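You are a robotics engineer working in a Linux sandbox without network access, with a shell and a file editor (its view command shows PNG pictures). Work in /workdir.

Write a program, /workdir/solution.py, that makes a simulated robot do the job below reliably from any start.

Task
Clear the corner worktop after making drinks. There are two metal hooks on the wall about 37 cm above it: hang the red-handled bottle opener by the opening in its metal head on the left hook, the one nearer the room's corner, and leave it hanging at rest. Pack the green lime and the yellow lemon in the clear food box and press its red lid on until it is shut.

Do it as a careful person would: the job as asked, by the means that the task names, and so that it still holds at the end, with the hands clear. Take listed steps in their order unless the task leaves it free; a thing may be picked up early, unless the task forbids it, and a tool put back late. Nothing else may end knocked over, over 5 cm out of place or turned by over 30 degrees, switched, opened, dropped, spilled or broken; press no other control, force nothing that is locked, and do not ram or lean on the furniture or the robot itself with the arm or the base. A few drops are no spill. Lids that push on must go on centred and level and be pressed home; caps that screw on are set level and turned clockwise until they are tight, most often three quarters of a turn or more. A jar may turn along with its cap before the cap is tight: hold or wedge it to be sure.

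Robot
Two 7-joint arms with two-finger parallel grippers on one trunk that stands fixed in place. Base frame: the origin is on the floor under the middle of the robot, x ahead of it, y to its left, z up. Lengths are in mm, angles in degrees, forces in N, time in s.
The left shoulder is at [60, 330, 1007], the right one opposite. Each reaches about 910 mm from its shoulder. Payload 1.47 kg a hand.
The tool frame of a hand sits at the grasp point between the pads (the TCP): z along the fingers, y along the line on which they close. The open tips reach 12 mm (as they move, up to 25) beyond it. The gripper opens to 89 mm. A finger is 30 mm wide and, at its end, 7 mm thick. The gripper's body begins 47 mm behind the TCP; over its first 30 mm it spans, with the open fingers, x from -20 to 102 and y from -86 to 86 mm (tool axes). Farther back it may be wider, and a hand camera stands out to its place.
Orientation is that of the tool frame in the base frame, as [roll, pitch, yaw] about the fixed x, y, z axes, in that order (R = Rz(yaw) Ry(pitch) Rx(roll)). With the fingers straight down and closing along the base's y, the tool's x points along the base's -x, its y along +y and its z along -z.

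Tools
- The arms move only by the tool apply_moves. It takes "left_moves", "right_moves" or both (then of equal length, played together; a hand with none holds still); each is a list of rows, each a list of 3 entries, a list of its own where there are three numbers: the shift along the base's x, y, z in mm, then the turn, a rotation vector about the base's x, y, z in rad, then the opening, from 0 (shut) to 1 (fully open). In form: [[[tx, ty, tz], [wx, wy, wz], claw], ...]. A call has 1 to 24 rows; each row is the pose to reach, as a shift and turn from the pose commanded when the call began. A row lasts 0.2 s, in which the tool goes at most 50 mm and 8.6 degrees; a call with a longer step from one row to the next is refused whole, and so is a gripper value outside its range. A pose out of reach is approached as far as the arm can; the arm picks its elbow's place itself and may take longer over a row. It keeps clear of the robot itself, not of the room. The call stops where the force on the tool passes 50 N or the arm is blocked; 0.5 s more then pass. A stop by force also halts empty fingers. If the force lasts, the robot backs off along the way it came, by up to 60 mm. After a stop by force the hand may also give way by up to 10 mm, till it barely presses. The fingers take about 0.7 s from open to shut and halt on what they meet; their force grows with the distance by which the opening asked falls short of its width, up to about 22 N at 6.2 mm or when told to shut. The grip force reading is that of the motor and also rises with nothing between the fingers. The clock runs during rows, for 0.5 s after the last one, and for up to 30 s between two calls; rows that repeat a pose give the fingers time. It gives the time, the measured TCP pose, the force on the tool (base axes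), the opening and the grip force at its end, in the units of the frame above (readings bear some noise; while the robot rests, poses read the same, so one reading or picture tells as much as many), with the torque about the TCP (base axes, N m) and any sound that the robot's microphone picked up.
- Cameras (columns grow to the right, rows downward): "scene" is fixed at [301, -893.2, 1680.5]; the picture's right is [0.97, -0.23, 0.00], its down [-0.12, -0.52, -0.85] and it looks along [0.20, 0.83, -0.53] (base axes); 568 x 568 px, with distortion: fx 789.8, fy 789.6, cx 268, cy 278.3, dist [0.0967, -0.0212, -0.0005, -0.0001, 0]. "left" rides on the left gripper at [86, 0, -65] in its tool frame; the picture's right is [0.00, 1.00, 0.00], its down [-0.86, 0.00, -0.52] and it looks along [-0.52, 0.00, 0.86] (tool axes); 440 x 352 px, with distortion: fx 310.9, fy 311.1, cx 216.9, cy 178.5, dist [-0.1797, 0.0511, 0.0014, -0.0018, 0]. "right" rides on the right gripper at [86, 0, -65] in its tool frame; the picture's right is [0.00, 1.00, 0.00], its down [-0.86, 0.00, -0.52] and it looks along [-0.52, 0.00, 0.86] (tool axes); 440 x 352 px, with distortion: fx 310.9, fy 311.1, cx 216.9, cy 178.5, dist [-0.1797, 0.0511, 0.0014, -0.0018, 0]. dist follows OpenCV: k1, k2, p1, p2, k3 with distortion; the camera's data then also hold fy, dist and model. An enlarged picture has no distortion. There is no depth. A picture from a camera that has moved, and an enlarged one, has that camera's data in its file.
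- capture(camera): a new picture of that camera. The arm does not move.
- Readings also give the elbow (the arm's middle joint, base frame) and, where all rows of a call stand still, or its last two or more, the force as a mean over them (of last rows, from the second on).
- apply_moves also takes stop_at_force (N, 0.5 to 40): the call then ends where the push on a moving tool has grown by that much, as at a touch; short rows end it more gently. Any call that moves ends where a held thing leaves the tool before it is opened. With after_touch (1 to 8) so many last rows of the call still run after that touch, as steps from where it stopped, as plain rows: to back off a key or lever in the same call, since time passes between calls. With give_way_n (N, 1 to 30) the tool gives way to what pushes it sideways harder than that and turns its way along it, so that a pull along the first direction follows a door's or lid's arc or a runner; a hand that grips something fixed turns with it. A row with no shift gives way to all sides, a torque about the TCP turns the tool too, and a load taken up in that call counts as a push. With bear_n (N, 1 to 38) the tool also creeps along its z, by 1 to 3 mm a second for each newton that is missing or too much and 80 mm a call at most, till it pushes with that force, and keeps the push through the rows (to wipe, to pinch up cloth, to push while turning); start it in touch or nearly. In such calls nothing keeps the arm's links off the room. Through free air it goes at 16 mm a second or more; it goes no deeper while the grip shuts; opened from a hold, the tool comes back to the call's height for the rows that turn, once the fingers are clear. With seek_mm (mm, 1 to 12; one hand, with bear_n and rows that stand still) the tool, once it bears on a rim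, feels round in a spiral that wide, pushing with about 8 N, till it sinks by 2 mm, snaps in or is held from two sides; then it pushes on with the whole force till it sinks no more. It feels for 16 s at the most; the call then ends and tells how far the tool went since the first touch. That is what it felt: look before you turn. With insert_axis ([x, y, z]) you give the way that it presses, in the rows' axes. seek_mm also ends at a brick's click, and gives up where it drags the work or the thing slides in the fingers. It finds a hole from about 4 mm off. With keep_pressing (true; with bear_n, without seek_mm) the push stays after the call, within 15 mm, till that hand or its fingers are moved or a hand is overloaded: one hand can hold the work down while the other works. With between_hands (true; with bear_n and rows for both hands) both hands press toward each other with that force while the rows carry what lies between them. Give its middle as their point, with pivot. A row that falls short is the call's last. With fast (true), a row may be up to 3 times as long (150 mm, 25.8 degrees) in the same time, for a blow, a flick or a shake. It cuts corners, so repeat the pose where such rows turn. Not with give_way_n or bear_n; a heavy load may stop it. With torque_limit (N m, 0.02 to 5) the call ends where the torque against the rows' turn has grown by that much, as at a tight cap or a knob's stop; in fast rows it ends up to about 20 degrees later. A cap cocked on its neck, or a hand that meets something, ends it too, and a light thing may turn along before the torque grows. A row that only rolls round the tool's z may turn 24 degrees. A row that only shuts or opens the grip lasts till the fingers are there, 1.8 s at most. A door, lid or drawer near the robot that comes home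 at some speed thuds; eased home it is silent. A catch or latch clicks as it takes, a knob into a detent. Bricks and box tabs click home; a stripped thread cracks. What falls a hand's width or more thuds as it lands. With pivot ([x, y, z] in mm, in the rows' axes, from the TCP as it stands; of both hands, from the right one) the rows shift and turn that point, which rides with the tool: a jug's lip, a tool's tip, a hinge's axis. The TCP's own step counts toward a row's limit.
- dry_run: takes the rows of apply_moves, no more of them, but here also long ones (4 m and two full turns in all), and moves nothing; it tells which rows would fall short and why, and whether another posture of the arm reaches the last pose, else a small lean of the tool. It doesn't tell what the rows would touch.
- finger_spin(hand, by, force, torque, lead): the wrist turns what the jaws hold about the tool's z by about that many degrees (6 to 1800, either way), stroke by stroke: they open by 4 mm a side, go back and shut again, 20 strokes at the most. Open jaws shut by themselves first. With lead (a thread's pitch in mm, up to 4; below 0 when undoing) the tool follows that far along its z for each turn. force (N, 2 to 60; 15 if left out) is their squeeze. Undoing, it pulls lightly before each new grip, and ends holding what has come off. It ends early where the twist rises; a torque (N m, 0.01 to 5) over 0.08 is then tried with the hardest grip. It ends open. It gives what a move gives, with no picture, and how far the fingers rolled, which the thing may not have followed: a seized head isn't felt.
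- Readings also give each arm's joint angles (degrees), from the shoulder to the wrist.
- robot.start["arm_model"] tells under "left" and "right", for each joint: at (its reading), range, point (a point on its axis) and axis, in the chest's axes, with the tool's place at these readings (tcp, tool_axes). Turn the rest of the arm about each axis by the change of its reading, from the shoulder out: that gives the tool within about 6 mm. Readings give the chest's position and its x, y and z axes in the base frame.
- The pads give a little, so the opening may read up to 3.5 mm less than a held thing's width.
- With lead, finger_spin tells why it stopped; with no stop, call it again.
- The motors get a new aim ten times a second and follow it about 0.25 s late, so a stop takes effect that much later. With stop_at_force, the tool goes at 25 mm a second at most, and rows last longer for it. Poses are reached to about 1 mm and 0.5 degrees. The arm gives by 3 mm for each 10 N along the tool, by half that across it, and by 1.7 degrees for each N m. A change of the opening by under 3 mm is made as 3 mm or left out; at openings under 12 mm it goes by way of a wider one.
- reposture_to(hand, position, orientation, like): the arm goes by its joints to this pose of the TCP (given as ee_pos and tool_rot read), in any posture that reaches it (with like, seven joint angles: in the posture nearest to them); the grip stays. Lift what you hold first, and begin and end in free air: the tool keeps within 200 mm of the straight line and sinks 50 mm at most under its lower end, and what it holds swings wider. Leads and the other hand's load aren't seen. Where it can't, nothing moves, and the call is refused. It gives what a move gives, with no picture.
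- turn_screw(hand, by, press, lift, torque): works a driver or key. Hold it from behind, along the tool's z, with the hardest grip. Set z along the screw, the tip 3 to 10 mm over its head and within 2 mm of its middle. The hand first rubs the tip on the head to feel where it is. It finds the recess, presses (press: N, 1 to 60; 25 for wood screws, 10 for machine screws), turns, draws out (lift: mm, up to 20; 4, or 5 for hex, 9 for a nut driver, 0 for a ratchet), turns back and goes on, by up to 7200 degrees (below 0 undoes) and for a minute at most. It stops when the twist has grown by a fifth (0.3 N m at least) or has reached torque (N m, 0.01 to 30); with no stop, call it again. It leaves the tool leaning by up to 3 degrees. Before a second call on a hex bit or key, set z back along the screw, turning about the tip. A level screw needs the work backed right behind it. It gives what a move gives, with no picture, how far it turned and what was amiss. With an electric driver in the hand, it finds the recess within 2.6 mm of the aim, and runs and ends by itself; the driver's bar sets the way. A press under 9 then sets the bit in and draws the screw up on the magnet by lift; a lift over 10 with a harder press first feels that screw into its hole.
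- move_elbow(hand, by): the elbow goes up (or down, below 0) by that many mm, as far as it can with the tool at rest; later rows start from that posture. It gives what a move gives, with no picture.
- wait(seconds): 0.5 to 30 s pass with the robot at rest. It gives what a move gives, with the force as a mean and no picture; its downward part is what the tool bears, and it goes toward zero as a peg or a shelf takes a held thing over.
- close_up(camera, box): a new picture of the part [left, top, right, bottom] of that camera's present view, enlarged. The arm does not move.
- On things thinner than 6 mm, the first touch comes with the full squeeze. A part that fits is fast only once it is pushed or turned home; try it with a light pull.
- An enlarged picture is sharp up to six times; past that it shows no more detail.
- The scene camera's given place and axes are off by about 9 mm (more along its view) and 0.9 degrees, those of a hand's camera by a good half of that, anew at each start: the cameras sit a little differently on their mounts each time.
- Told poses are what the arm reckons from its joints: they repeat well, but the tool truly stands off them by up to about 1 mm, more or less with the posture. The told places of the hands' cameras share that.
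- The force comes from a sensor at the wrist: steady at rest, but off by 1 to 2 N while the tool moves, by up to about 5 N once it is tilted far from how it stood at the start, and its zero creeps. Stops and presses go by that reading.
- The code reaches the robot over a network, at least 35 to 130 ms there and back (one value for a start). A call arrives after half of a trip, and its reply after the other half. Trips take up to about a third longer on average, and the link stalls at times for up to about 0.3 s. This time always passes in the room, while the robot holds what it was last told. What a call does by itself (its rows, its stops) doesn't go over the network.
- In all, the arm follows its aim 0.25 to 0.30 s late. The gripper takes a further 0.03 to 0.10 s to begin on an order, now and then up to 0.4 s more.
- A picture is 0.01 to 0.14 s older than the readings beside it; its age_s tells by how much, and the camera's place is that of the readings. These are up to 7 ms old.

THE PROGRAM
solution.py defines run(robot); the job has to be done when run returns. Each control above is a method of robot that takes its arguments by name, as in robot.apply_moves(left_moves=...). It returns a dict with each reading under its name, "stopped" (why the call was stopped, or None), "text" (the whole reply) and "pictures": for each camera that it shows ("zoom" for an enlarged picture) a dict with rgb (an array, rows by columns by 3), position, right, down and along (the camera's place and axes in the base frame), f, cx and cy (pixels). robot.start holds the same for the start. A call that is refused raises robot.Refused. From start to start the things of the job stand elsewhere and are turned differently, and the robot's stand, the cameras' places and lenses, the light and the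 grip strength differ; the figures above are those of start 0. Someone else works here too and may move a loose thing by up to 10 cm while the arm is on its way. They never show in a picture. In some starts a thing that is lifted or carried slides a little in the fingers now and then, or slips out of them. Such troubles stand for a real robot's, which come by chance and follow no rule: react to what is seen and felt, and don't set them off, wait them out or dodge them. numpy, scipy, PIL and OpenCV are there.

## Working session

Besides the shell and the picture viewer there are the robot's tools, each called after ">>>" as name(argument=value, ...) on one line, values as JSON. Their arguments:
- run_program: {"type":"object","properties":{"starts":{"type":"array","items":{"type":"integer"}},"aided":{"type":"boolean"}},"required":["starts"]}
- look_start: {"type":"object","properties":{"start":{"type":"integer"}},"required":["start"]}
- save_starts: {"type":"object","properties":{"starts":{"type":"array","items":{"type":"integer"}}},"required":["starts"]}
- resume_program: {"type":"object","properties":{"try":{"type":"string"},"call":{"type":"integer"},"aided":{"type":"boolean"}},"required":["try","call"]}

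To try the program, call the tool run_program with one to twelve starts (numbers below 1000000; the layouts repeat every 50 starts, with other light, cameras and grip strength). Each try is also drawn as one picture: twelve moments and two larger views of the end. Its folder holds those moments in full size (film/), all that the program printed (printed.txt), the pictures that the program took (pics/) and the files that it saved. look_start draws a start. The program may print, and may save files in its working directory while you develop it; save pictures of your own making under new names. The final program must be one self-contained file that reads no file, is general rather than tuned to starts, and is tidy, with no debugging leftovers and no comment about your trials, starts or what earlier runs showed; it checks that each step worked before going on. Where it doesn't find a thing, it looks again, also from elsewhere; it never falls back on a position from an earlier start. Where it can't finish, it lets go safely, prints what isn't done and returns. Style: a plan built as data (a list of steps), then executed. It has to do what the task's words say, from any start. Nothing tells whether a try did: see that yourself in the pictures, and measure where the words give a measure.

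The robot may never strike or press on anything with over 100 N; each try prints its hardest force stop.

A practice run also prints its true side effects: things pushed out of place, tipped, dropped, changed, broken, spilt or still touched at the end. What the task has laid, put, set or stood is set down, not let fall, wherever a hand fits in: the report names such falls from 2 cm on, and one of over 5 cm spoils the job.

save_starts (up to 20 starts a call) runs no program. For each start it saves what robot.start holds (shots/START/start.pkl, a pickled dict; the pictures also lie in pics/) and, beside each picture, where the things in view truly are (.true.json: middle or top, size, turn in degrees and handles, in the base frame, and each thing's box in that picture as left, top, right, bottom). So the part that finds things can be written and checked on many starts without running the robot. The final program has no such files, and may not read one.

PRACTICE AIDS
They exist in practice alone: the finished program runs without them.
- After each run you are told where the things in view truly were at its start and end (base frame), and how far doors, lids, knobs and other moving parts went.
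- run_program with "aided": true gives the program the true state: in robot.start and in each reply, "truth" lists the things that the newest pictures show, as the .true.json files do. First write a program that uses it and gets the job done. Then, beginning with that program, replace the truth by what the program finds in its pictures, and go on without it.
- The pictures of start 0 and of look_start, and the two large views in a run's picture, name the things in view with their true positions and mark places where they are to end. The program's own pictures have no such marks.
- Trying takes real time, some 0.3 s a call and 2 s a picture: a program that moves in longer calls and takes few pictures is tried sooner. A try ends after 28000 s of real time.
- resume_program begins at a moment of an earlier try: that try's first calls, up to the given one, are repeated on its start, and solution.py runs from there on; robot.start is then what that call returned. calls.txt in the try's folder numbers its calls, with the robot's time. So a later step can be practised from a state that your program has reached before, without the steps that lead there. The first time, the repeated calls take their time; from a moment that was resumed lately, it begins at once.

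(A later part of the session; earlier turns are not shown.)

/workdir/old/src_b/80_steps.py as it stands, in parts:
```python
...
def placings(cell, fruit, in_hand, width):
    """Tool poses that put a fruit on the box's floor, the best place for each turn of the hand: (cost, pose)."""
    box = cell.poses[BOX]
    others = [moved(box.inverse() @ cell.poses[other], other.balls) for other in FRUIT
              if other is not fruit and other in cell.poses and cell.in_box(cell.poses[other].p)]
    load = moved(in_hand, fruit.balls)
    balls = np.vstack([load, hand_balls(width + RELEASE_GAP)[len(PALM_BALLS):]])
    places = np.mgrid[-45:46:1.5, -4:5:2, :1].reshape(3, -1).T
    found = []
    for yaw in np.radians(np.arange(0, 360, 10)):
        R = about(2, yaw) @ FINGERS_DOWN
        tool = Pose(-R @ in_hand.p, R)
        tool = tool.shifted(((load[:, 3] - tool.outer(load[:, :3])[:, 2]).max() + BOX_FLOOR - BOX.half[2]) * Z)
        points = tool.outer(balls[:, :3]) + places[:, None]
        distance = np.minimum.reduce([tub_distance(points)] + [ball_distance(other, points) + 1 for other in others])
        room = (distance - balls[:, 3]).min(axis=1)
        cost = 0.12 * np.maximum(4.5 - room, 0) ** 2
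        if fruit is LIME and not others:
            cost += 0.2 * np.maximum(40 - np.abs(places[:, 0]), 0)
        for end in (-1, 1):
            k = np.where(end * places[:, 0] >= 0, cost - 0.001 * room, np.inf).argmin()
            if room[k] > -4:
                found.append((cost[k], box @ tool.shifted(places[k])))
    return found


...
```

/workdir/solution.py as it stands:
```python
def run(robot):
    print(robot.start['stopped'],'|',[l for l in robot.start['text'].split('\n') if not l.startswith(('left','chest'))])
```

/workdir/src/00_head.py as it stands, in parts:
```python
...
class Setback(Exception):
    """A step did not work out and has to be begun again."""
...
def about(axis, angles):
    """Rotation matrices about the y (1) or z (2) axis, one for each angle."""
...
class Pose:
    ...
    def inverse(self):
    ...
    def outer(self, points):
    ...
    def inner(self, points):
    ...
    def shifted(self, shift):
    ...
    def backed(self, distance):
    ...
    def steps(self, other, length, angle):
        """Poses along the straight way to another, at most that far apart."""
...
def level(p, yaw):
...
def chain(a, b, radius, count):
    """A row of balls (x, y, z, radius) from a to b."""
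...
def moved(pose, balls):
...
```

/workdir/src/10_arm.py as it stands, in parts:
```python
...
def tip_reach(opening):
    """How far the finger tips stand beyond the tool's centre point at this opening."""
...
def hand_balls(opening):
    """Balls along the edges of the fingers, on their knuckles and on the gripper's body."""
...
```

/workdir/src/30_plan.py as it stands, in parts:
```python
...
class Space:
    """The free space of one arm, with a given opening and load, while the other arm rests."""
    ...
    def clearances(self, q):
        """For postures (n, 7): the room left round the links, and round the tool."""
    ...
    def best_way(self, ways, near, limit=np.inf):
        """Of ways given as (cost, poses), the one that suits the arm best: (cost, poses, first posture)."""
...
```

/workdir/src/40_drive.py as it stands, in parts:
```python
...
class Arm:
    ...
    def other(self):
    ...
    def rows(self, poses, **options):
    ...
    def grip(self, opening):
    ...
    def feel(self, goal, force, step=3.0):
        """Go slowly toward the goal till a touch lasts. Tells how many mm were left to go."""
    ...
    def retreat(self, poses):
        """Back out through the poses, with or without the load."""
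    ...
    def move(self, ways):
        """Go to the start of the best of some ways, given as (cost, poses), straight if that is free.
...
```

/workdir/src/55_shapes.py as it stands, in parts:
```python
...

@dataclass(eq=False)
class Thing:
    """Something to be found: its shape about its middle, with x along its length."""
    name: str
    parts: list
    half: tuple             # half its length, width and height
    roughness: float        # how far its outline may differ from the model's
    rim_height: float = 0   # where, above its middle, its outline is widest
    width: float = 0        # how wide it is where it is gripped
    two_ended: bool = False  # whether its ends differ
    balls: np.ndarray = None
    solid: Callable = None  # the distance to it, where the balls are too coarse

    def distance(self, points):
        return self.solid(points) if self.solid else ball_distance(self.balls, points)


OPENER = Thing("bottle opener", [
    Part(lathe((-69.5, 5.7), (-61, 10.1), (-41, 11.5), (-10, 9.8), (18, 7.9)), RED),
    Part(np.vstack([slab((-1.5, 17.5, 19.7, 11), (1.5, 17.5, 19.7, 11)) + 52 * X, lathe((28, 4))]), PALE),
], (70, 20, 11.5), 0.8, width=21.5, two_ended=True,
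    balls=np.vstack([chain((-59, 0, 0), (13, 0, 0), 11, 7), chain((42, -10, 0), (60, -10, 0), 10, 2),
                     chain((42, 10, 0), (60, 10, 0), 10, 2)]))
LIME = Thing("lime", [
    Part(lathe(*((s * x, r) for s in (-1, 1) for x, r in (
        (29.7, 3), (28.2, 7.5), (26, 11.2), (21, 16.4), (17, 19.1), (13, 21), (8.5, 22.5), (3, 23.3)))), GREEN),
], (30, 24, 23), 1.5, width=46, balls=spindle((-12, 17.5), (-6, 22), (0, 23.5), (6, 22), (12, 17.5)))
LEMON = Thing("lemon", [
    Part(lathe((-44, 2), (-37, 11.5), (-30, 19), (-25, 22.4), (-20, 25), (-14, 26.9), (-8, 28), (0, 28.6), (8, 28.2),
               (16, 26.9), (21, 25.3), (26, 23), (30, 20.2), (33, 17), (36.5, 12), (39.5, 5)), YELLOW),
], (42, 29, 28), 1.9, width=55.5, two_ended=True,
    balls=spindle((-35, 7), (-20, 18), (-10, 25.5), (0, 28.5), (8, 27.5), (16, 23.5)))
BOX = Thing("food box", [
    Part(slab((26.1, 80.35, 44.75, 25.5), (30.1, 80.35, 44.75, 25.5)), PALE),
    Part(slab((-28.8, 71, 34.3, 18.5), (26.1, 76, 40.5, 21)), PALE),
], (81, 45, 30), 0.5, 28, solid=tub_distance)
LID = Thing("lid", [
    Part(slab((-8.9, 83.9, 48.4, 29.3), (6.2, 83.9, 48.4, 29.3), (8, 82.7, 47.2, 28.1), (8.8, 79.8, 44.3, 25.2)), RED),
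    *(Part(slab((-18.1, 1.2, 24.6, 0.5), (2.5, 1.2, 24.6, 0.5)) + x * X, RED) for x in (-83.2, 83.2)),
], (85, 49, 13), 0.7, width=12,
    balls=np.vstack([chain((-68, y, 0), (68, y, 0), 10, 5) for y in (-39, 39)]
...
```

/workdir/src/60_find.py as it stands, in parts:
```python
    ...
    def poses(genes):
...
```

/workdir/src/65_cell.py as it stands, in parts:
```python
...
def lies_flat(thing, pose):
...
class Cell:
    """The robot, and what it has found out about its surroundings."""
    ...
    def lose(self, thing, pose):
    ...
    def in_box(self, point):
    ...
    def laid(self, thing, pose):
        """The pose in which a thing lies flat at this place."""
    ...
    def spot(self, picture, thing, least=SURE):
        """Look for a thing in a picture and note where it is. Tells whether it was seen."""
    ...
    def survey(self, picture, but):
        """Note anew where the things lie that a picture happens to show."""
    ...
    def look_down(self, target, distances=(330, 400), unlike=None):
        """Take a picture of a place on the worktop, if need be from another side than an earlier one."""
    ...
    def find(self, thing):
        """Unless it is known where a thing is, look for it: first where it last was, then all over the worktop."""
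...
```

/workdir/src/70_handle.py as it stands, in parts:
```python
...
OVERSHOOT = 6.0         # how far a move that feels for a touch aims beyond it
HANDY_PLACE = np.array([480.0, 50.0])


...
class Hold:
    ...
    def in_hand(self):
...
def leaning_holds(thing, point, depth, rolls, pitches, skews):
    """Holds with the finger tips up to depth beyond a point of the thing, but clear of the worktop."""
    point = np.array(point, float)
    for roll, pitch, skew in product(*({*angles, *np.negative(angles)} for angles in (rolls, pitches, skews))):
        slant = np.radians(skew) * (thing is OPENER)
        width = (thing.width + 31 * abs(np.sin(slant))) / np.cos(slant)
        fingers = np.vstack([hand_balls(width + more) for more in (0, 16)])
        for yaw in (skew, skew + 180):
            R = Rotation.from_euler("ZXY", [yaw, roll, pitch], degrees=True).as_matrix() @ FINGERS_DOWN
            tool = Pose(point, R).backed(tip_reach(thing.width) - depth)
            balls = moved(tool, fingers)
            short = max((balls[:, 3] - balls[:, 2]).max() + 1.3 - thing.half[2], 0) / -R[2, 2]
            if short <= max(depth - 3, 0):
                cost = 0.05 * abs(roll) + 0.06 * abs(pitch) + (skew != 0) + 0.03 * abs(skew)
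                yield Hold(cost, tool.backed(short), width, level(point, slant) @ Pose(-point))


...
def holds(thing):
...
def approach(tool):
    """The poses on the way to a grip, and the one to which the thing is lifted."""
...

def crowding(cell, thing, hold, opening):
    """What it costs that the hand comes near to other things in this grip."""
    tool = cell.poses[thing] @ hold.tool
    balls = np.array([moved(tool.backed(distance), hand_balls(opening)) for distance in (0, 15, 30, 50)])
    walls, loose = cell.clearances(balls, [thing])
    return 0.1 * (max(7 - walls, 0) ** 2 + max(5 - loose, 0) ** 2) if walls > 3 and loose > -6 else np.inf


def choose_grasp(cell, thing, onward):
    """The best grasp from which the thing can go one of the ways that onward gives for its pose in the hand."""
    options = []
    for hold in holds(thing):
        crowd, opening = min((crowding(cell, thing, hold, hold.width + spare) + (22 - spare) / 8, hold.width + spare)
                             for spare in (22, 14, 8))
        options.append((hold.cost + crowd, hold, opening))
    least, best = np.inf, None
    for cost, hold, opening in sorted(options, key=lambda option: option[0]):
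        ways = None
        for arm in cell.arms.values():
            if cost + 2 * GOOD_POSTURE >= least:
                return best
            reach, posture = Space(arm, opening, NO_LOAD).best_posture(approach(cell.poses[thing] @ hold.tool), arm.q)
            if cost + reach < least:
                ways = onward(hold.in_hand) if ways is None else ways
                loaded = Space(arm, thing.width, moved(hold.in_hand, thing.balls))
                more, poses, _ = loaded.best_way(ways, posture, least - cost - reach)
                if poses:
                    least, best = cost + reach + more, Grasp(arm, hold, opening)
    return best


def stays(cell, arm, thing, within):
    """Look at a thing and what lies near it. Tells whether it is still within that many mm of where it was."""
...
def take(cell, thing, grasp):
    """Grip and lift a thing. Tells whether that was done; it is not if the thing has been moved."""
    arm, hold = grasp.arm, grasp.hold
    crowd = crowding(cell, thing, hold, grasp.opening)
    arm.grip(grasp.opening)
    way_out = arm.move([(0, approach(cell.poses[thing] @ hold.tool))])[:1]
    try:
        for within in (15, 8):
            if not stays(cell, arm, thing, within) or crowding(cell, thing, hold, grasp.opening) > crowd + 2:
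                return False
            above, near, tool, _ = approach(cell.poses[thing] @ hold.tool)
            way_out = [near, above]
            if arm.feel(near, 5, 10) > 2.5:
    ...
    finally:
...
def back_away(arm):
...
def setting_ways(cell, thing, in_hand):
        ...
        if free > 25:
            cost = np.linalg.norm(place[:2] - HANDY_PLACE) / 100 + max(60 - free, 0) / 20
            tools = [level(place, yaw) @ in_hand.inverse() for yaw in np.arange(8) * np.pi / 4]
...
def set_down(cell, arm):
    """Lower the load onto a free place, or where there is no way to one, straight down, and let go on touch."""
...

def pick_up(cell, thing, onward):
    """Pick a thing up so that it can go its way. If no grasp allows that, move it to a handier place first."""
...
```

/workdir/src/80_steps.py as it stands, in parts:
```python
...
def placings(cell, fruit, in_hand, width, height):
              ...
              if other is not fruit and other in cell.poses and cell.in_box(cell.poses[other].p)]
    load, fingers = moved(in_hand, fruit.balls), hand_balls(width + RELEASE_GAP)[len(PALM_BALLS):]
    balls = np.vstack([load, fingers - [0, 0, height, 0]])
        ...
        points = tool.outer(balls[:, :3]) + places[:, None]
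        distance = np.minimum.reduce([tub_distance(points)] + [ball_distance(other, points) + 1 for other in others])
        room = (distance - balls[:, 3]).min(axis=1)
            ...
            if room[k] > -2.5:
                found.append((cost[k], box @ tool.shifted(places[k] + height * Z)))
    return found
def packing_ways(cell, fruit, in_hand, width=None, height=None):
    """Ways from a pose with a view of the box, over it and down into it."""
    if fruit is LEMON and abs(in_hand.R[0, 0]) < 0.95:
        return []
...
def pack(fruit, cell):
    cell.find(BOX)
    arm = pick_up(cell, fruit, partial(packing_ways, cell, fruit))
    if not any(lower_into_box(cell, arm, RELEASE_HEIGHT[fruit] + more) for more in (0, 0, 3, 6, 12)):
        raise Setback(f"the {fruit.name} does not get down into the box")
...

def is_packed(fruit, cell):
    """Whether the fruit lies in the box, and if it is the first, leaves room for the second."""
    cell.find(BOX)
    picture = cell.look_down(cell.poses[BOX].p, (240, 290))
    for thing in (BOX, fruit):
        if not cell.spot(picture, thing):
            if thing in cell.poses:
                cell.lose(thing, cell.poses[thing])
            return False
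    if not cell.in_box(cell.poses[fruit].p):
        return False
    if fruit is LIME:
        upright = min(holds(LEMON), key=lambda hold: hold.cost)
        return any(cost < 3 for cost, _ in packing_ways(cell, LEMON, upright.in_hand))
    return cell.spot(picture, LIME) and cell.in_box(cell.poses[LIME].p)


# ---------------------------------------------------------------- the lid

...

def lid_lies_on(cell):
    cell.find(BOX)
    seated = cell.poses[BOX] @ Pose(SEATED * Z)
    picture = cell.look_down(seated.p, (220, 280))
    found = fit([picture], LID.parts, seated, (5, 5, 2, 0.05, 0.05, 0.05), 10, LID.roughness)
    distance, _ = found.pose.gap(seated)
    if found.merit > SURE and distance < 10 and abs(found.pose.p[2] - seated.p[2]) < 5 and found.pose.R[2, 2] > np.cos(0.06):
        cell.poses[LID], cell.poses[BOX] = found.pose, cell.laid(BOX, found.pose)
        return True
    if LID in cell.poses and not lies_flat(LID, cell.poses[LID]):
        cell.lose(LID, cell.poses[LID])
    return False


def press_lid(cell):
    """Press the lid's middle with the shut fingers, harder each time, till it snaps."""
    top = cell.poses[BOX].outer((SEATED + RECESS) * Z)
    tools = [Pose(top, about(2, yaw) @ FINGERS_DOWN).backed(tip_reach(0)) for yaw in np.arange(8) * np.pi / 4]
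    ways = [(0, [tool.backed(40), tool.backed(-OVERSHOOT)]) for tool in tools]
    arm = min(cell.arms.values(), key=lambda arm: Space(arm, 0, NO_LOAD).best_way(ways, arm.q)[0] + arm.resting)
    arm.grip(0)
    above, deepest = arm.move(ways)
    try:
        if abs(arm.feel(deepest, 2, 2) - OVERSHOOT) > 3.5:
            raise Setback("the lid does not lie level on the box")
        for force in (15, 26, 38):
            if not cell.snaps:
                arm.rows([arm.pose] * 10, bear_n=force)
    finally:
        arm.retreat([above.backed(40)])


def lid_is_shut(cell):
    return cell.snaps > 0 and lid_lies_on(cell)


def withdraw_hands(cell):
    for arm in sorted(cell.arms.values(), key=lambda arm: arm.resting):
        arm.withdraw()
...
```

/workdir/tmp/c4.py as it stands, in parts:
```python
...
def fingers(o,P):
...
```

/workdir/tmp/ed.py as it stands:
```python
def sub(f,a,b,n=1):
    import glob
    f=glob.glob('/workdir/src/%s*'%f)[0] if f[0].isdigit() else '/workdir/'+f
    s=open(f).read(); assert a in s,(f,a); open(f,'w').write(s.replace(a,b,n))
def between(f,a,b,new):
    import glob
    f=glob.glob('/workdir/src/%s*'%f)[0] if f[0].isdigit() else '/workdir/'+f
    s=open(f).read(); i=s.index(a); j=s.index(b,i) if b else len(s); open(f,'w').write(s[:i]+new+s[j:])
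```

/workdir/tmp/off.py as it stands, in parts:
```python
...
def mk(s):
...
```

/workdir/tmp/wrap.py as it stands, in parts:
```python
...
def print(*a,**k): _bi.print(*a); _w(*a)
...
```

View /workdir/shots/29/pics/000_scene.png

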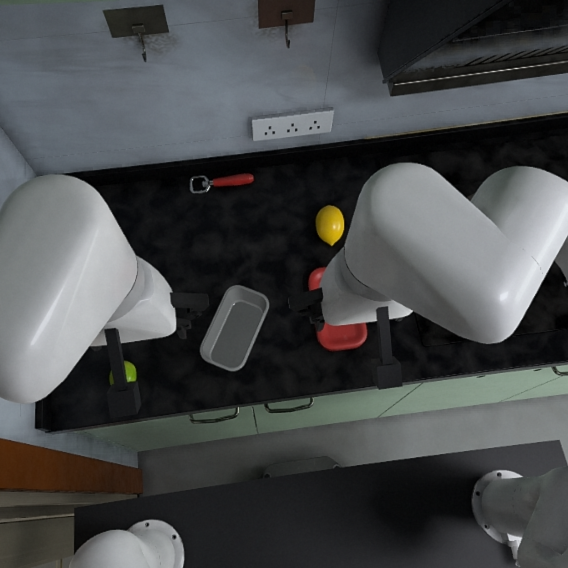

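```bash
cd /workdir/tmp && cat > e4.py <<'E'
from ed import *
sub('55','0.5, 28, solid=tub_distance)','0.5, 28, balls=chain((-40, 0, 0), (40, 0, 0), 45, 3), solid=tub_distance)')
sub('70','HANDY_PLACE = np.array([480.0, 50.0])\n','''HANDY_PLACE = np.array([480.0, 50, WORKTOP_HEIGHT])
# Where on each thing the finger tips bear to draw it nearer.
DRAG_POINT = {BOX: (0, 0, -26), LID: (0, 0, 4), OPENER: (-15, 0, 10), LIME: (0, 0, 23), LEMON: (0, 0, 28)}
''')
sub('70','for more in (0, 16)])','for more in (0, 10)])')
between('70','def crowding','def choose_grasp','''def crowding(cell, tool, opening, ignore, more_balls=NO_LOAD):
    """What it costs that the hand comes near to walls and loose things on its way to this pose."""
    balls = [moved(tool.backed(distance), hand_balls(opening)) for distance in (0, 15, 30, 50)]
    walls, loose = cell.clearances(np.vstack(balls + [more_balls]), ignore)
    return 0.1 * (max(7 - walls, 0) ** 2 + max(5 - loose, 0) ** 2) if walls > 3 and loose > -6 else np.inf


def hold_crowding(cell, thing, hold, opening):
    pose = cell.poses[thing]
    swept = moved(pose.shifted(3 * Z) @ hold.twist, thing.balls) if hold.twist.yaw else NO_LOAD
    return crowding(cell, pose @ hold.tool, opening, [thing], swept)


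''')
sub('70','''        crowd, opening = min((crowding(cell, thing, hold, hold.width + spare) + (22 - spare) / 8, hold.width + spare)
                             for spare in (22, 14, 8))
        options.append((hold.cost + crowd, hold, opening))
''','''        crowd, spare = min((hold_crowding(cell, thing, hold, hold.width + spare) + (22 - spare) / 8, spare)
                           for spare in (22, 15, 10))
        options.append((hold.cost + crowd, hold, hold.width + spare))
''')
sub('70','crowd = crowding(cell, thing, hold,','crowd = hold_crowding(cell, thing, hold,')
sub('70','or crowding(cell, thing, hold, grasp.opening) > crowd + 2:','or hold_crowding(cell, thing, hold, grasp.opening) > crowd + 2:')
sub('70','np.linalg.norm(place[:2] - HANDY_PLACE) / 100','np.linalg.norm(place - HANDY_PLACE) / 100')
between('70','def pick_up',None,'''def handiest_arm(cell, ways):
    """The arm that is best placed to go one of the ways with shut, empty fingers."""
    return min(cell.arms.values(), key=lambda arm: Space(arm, 0, NO_LOAD).best_way(ways, arm.q)[0] + arm.resting)


def dragging_ways(cell, thing):
    pose = cell.poses[thing]
    gap = (cell.room.outer(np.clip(cell.room.inner(HANDY_PLACE), -400, -200)) - pose.p) * [1, 1, 0]
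    pull = gap * min(1, 80 / np.linalg.norm(gap))

    def bumps(swing):
        swept = np.array([moved(pose.shifted(part * about(2, swing) @ pull), thing.balls) for part in (0.5, 1)])
        return abs(swing) + max(15 - cell.clearances(swept, [thing])[1], 0) / 10

    pull = about(2, min((0, -0.4, 0.4, -0.8, 0.8), key=bumps)) @ pull
    ways = []
    for lean, swing, roll in product((0.15, 0.45, 0.75), np.arange(8) * np.pi / 4, np.arange(4) * np.pi / 2):
        R = about(2, swing) @ about(1, lean) @ about(2, roll) @ FINGERS_DOWN
        balls = moved(Pose(np.zeros(3), R), hand_balls(0))
        lowest = balls[balls[:, 2] < balls[:, 2].min() + 0.1].mean(axis=0)
        tool = Pose(pose.outer(DRAG_POINT[thing]) - lowest[:3] + lowest[3] * Z, R)
        cost = lean + crowding(cell, tool, 0, FRUIT if thing is BOX else [thing])
        ways.append((cost, approach(tool)[:3] + [tool.shifted(pull)]))
    return ways


def drag(cell, thing):
    """Draw a thing that is out of reach or too near a wall toward the robot, under the tips of the shut fingers."""
    ways = dragging_ways(cell, thing)
    arm = handiest_arm(cell, ways)
    arm.grip(0)
    _, near, start, end = arm.move(ways)
    pose = cell.poses[thing]
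    if not stays(cell, arm, thing, 5):
        return
    try:
        cell.lose(thing, pose)
        arm.feel(near, 3, 10)
        arm.feel(start.backed(-OVERSHOOT), 2)
        arm.rows([arm.pose] * 2 + arm.pose.steps(arm.pose.shifted(end.p - start.p), 5, 1), bear_n=4)
        cell.lose(thing, pose.shifted(end.p - start.p))
    finally:
        back_away(arm)


def pick_up(cell, thing, onward):
    """Pick a thing up so that it can go its way. If no grasp allows that, move it to a handier place first."""
    for _ in range(6):
        cell.find(thing)
        suited = choose_grasp(cell, thing, onward)
        grasp = suited or choose_grasp(cell, thing, partial(setting_ways, cell, thing))
        if grasp is None:
            drag(cell, thing)
        elif take(cell, thing, grasp):
            if suited:
                return grasp.arm
            set_down(cell, grasp.arm)
    raise Setback(f"the {thing.name} could not be picked up")


def fetch_box(cell, thing, onward):
    """See that the box stands where an arm can bring a thing to it."""
    for _ in range(4):
        cell.find(BOX)
        upright = [hold.in_hand for hold in holds(thing) if hold.cost == 0]
        if not any(map(onward, upright)):
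            raise Setback(f"the food box has no room for the {thing.name}")
        if any(Space(arm, thing.width, moved(in_hand, thing.balls)).best_way(onward(in_hand), arm.q)[1]
               for arm in cell.arms.values() for in_hand in upright):
            return
        drag(cell, BOX)
    raise Setback("the food box stays out of reach")
''')
between('80','    load, fingers = moved','        distance = np.minimum.reduce','''    fingers = hand_balls(width + RELEASE_GAP)[len(PALM_BALLS):]
    places = np.mgrid[-45:46:1.5, -3:3.1:1.5, :1].reshape(3, -1).T
    middle = (BOX_FLOOR - BOX.half[2] + fruit.half[2]) * Z
    found = []
    for yaw in np.radians([90 * k + a for k in range(4) for a in (0, 10, 37, 41, 45, 49, 53, 80)]):
        R = about(2, yaw) @ FINGERS_DOWN
        tool = Pose(middle + height * Z - R @ in_hand.p, R)
        balls = np.vstack([moved(level(middle, (tool @ in_hand).yaw), fruit.balls), moved(tool, fingers)])
        points = balls[:, :3] + places[:, None]
''')
sub('80','tool.shifted(places[k] + height * Z)','tool.shifted(places[k])')
sub('80','abs(in_hand.R[0, 0]) < 0.95','abs(in_hand.R[0, 0]) < 0.8')
sub('80','''    cell.find(BOX)
    arm = pick_up(cell, fruit, partial(packing_ways, cell, fruit))
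''','''    onward = partial(packing_ways, cell, fruit)
    fetch_box(cell, fruit, onward)
    arm = pick_up(cell, fruit, onward)
''')
sub('80','''    cell.find(BOX)
    arm = pick_up(cell, LID, partial(covering_ways, cell))
''','''    onward = partial(covering_ways, cell)
    fetch_box(cell, LID, onward)
    arm = pick_up(cell, LID, onward)
''')
between('80','def is_packed','# ---------------------------------------------------------------- the lid','''def is_packed(fruit, cell):
    """Whether the fruit lies in the box, and if it is the first, leaves room for the second."""
    cell.find(BOX)
    picture = cell.look_down(cell.poses[BOX].p, (240, 290))
    cell.survey(picture, fruit)
    for thing in (BOX, fruit):
        if not cell.spot(picture, thing):
            cell.lose(thing, cell.poses.get(thing) or cell.missing[thing])
            cell.find(thing)
    if not cell.in_box(cell.poses[fruit].p):
        return False
    if LEMON in cell.poses and cell.in_box(cell.poses[LEMON].p):
        return True
    upright = min(holds(LEMON), key=lambda hold: hold.cost)
    return any(cost < 2 for cost, _ in packing_ways(cell, LEMON, upright.in_hand))


''')
between('80','def lid_lies_on','def withdraw_hands','''def lid_lies_on(cell):
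    if BOX in cell.poses:
        seated = cell.poses[BOX] @ Pose(SEATED * Z)
        picture = cell.look_down(seated.p, (220, 280))
        found = fit([picture], LID.parts, seated, (8, 8, 2, 0.05, 0.05, 0.1), 14, LID.roughness)
        off = seated.inner(found.pose.p)
        if found.merit > SURE and np.all(np.abs(off) < (8, 12, 5)) and found.pose.R[2, 2] > np.cos(0.06):
            cell.poses[LID], cell.poses[BOX] = found.pose, cell.laid(BOX, found.pose)
            return True
    if LID in cell.poses and not lies_flat(LID, cell.poses[LID]):
        cell.lose(LID, cell.poses[LID])
    return False


def press_lid(cell):
    """Press the lid's middle with the shut fingers, harder each time, till it snaps."""
    top = cell.poses[BOX].outer((SEATED + RECESS) * Z)
    tools = [Pose(top, about(2, yaw) @ FINGERS_DOWN).backed(tip_reach(0)) for yaw in np.arange(8) * np.pi / 4]
    ways = [(0, [tool.backed(50), tool.backed(-OVERSHOOT)]) for tool in tools]
    arm = handiest_arm(cell, ways)
    arm.grip(0)
    above, deepest = arm.move(ways)
    if not stays(cell, arm, LID, 8):
        raise Setback("the food box has been moved")
    snaps = cell.snaps
    try:
        if abs(arm.feel(deepest, 2, 2) - OVERSHOOT) > 3.5:
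            raise Setback("the lid does not lie level on the box")
        for force in (15, 26, 38):
            arm.rows([arm.pose] * 10, bear_n=force)
            if cell.snaps > snaps:
                return
        raise Setback("the lid does not snap shut")
    finally:
        arm.retreat([above.backed(30)])


''')
between('80','@dataclass\nclass Step',None,'''@dataclass
class Step:
    name: str
    act: Callable
    check: Callable = None      # a look at the result, where the act does not check it itself
    needs: str = None           # the step that must have worked before
    may_undo: bool = False      # whether a failure calls that earlier step into doubt


PLAN = [
    Step("find the corner", find_corner),
    Step("ready the right arm", partial(ready_arm, "right"), needs="find the corner"),
    Step("ready the left arm", partial(ready_arm, "left"), needs="ready the right arm"),
    Step("look the worktop over", find_things, needs="ready the left arm"),
    Step("find the left hook", find_left_hook, needs="look the worktop over"),
    Step("hang the bottle opener", hang_opener, opener_hangs, "find the left hook"),
    Step("pack the lime", partial(pack, LIME), partial(is_packed, LIME), "look the worktop over"),
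    Step("pack the lemon", partial(pack, LEMON), partial(is_packed, LEMON), "pack the lime", True),
    Step("put the lid on", put_lid_on, lid_lies_on, "pack the lemon"),
    Step("press the lid shut", press_lid, needs="put the lid on", may_undo=True),
    Step("withdraw the hands", withdraw_hands, needs="find the corner"),
]
ATTEMPTS = 6


def attempt(cell, action):
    """Do something; if it goes wrong, say so and set down what a hand holds. Tells whether it worked."""
    try:
        return action(cell) is not False
    except (Setback, cell.robot.Refused) as setback:
        print(f"Setback: {setback}.")
    for arm in cell.arms.values():
        if arm.held:
            try:
                set_down(cell, arm)
            except (Setback, cell.robot.Refused) as setback:
                print(f"Setback: {setback}.")
    return False


def carry_out(cell, step):
    earlier = next((other for other in PLAN if other.name == step.needs), None)
    for _ in range(ATTEMPTS):
        worked = attempt(cell, step.act)
        if attempt(cell, step.check) if step.check else worked:
            return True
        if step.may_undo and not attempt(cell, earlier.check) and not carry_out(cell, earlier):
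            break
    return False


def run(robot):
    cell, done = Cell(robot), {None}
    for step in PLAN:
        if step.needs in done and carry_out(cell, step):
            done.add(step.name)
        else:
            print(f"Not done: {step.name}.")
''')
E
python e4.py && export OMP_NUM_THREADS=1 OPENBLAS_NUM_THREADS=1 && python off.py "[3,9,10,11,14,22,23,25,27,29,30,33,35,39,41,48]" && cat > a10.py <<'E'
from off import *
for s,th in ((5,BOX),(29,OPENER),(0,LEMON),(30,OPENER)):
    c=mk(s); t=time.time(); w=dragging_ways(c,th); a=handiest_arm(c,w); cost,p,q=Space(a,0,NO_LOAD).best_way(w,a.q); print(s,th.name,a.side,round(cost,1),p and (p[2].R[:,2].round(2).tolist(),p[2].R[:,1].round(2).tolist(),p[3].p-p[2].p),round(time.time()-t,1))
c=mk(0)
for th in FRUIT:
    h=min(holds(th),key=lambda h:h.cost); W=packing_ways(c,th,h.in_hand)
    for cost,w in W[:4]: p=c.poses[BOX].inverse()@w[-1]@h.in_hand; print(th.name,round(cost,2),p.p,round(np.degrees(p.yaw)))
    c.poses[th]=c.laid(th,W[0][1][-1]@h.in_hand)
E
python a10.py
```

```text
 3 box [406 116] | STAGE l r10 t18 k0 o22 | l r0 t0 k0 o22 | l r15 t15 k0 o22 | l r0 t0 k0 o22 7s
 9 box [513  46] | l r10 t18 k0 o22 | l r0 t0 k0 o22 | l r0 t30 k0 o22 | r r0 t0 k0 o22 5s
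10 box [536  30] | l r0 t15 k0 o22 | l r0 t0 k0 o22 | r r0 t30 k0 o22 | l r0 t0 k0 o22 4s
11 box [453  65] | l r0 t15 k0 o22 | r r0 t0 k0 o22 | l r0 t30 k0 o22 | l r0 t0 k0 o22 4s
14 box [447  65] | l r20 t20 k0 o22 | l r0 t0 k0 o22 | r r0 t0 k0 o22 | l r0 t0 k0 o22 6s
22 box [526  91] | l r0 t15 k0 o22 | l r0 t12 k0 o22 | l r30 t41 k0 o22 | r r0 t0 k0 o22 5s
23 box [623 121] | l r10 t18 k20 o22 | l r0 t0 k0 o22 | l r30 t30 k0 o22 | l r0 t0 k0 o22 6s
25 box [504  50] | l r10 t18 k40 o22 | l r0 t0 k0 o22 | r r30 t30 k0 o22 | r r0 t0 k0 o22 5s
27 box [571 106] | l r10 t18 k40 o22 | l r0 t0 k0 o22 | r r0 t12 k0 o22 | l r0 t0 k0 o22 13s
29 box [433 126] | l r20 t20 k0 o15 | l r0 t0 k0 o22 | l r0 t12 k0 o22 | l r0 t0 k0 o22 3s
30 box [341 153] | l r20 t20 k0 o15 | l r0 t0 k0 o22 | l r0 t0 k0 o22 | l r0 t0 k0 o22 2s
33 box [556  83] | l r0 t15 k0 o22 | l r15 t15 k0 o22 | l r0 t30 k0 o22 | l r0 t0 k0 o22 3s
35 box [410  69] | l r10 t18 k40 o22 | l r0 t0 k0 o22 | l r0 t0 k0 o22 | l r0 t0 k0 o22 9s
39 box [ 602 -144] | STAGE r r20 t20 k0 o22 | r r30 t32 k0 o22 | r r0 t0 k0 o22 | r r0 t0 k0 o22 3s
41 box [488  11] | STAGE l r0 t15 k0 o22 | l r0 t0 k0 o22 | l r0 t0 k0 o22 | l r0 t0 k0 o22 10s
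48 box [461 -19] | l r10 t18 k20 o22 | r r0 t0 k0 o22 | l r30 t30 k0 o22 | l r0 t0 k0 o22 9s
5 food box right 0.7 ([0.43, -0.0, -0.9], [0.0, 1.0, 0.0], array([-77.6,  19.4,   0. ])) 2.3
29 bottle opener left 0.8 ([0.31, -0.31, -0.9], [-0.64, 0.64, -0.43], array([-79.9,  -4.5,   0. ])) 0.5
0 lemon right 0.9 ([0.43, -0.0, -0.9], [0.9, -0.0, 0.43], array([-76.5,  23.6,   0. ])) 0.7
30 bottle opener left 0.9 ([0.0, 0.43, -0.9], [-0.0, -0.9, -0.43], array([-13.1, -78.9,   0. ])) 0.4
lime 0.6 [-31.5  -3.   -0. ] 90
lime 0.6 [31.5 -3.  -0. ] 90
lime 0.66 [31.5 -3.  -0. ] -90
lime 0.66 [-31.5  -3.   -0. ] -90
lemon 0.55 [28.5  0.  12. ] 127
lemon 0.57 [25.5  0.  12. ] -127
lemon 0.87 [25.5  0.  12. ] 53
lemon 0.89 [28.5  0.  12. ] -53
```

```bash
cd /workdir; ls; ls src tmp runs; wc -l src/*; cat tmp/build.sh
```

```text
old
pics
runs
shots
solution.py
src
start0
tmp
runs:
002_start1
005_start0
006_start10
007_start24
008_start13
009_start18
010_start7
011_start18
012_start7
013_start7
014_start18
015_start7
016_start18
017_start18
018_start18
019_start18
020_start0
020_start10
020_start13
020_start18
020_start24
020_start7
021_start10
022_start18
023_start10
023_start18
023_start24
023_start7
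024_start10
024_start18
024_start24
025_start0
026_start0
026_start1
026_start13
026_start7
027_start0
028_start7
029_start7

src:
00_head.py
10_arm.py
20_room.py
30_plan.py
40_drive.py
50_vision.py
55_shapes.py
60_find.py
65_cell.py
70_handle.py
80_steps.py

tmp:
a1.py
a10.py
a2.py
a3.py
a4.py
a5.py
a6.py
a7.py
a8.py
a9.py
base.py
build.sh
c1.py
c2.py
c3.py
c4.py
c5.py
c6.py
c7.py
c8.py
d1.py
dev.py
e1.py
e2.py
e3.py
e4.py
ed.py
ev.py
exp.py
fing.pkl
fing2.pkl
geo.py
kin.py
lg.py
lib.py
m1.png
mk.sh
model.py
mont.py
mounts.pkl
mounts3.pkl
o1.txt
o2.txt
off.py
ov.py
plot.py
sh.py
t.py
t1.py
t10.py
t2.py
t3.py
t4.py
t5.py
t6.py
t7.py
t8.py
t9.py
v1.py
v2.py
vz.py
wrap.py
x1.py
  128 src/00_head.py
  145 src/10_arm.py
   36 src/20_room.py
  155 src/30_plan.py
  161 src/40_drive.py
  191 src/50_vision.py
  130 src/55_shapes.py
  179 src/60_find.py
  150 src/65_cell.py
  252 src/70_handle.py
  382 src/80_steps.py
 1909 total
#!/bin/bash
# build.sh [extra files]: the program, with development wrappers if named
cd /workdir; cat src/*.py "$@" > solution.py; python -c "import ast;ast.parse(open('solution.py').read())"
```

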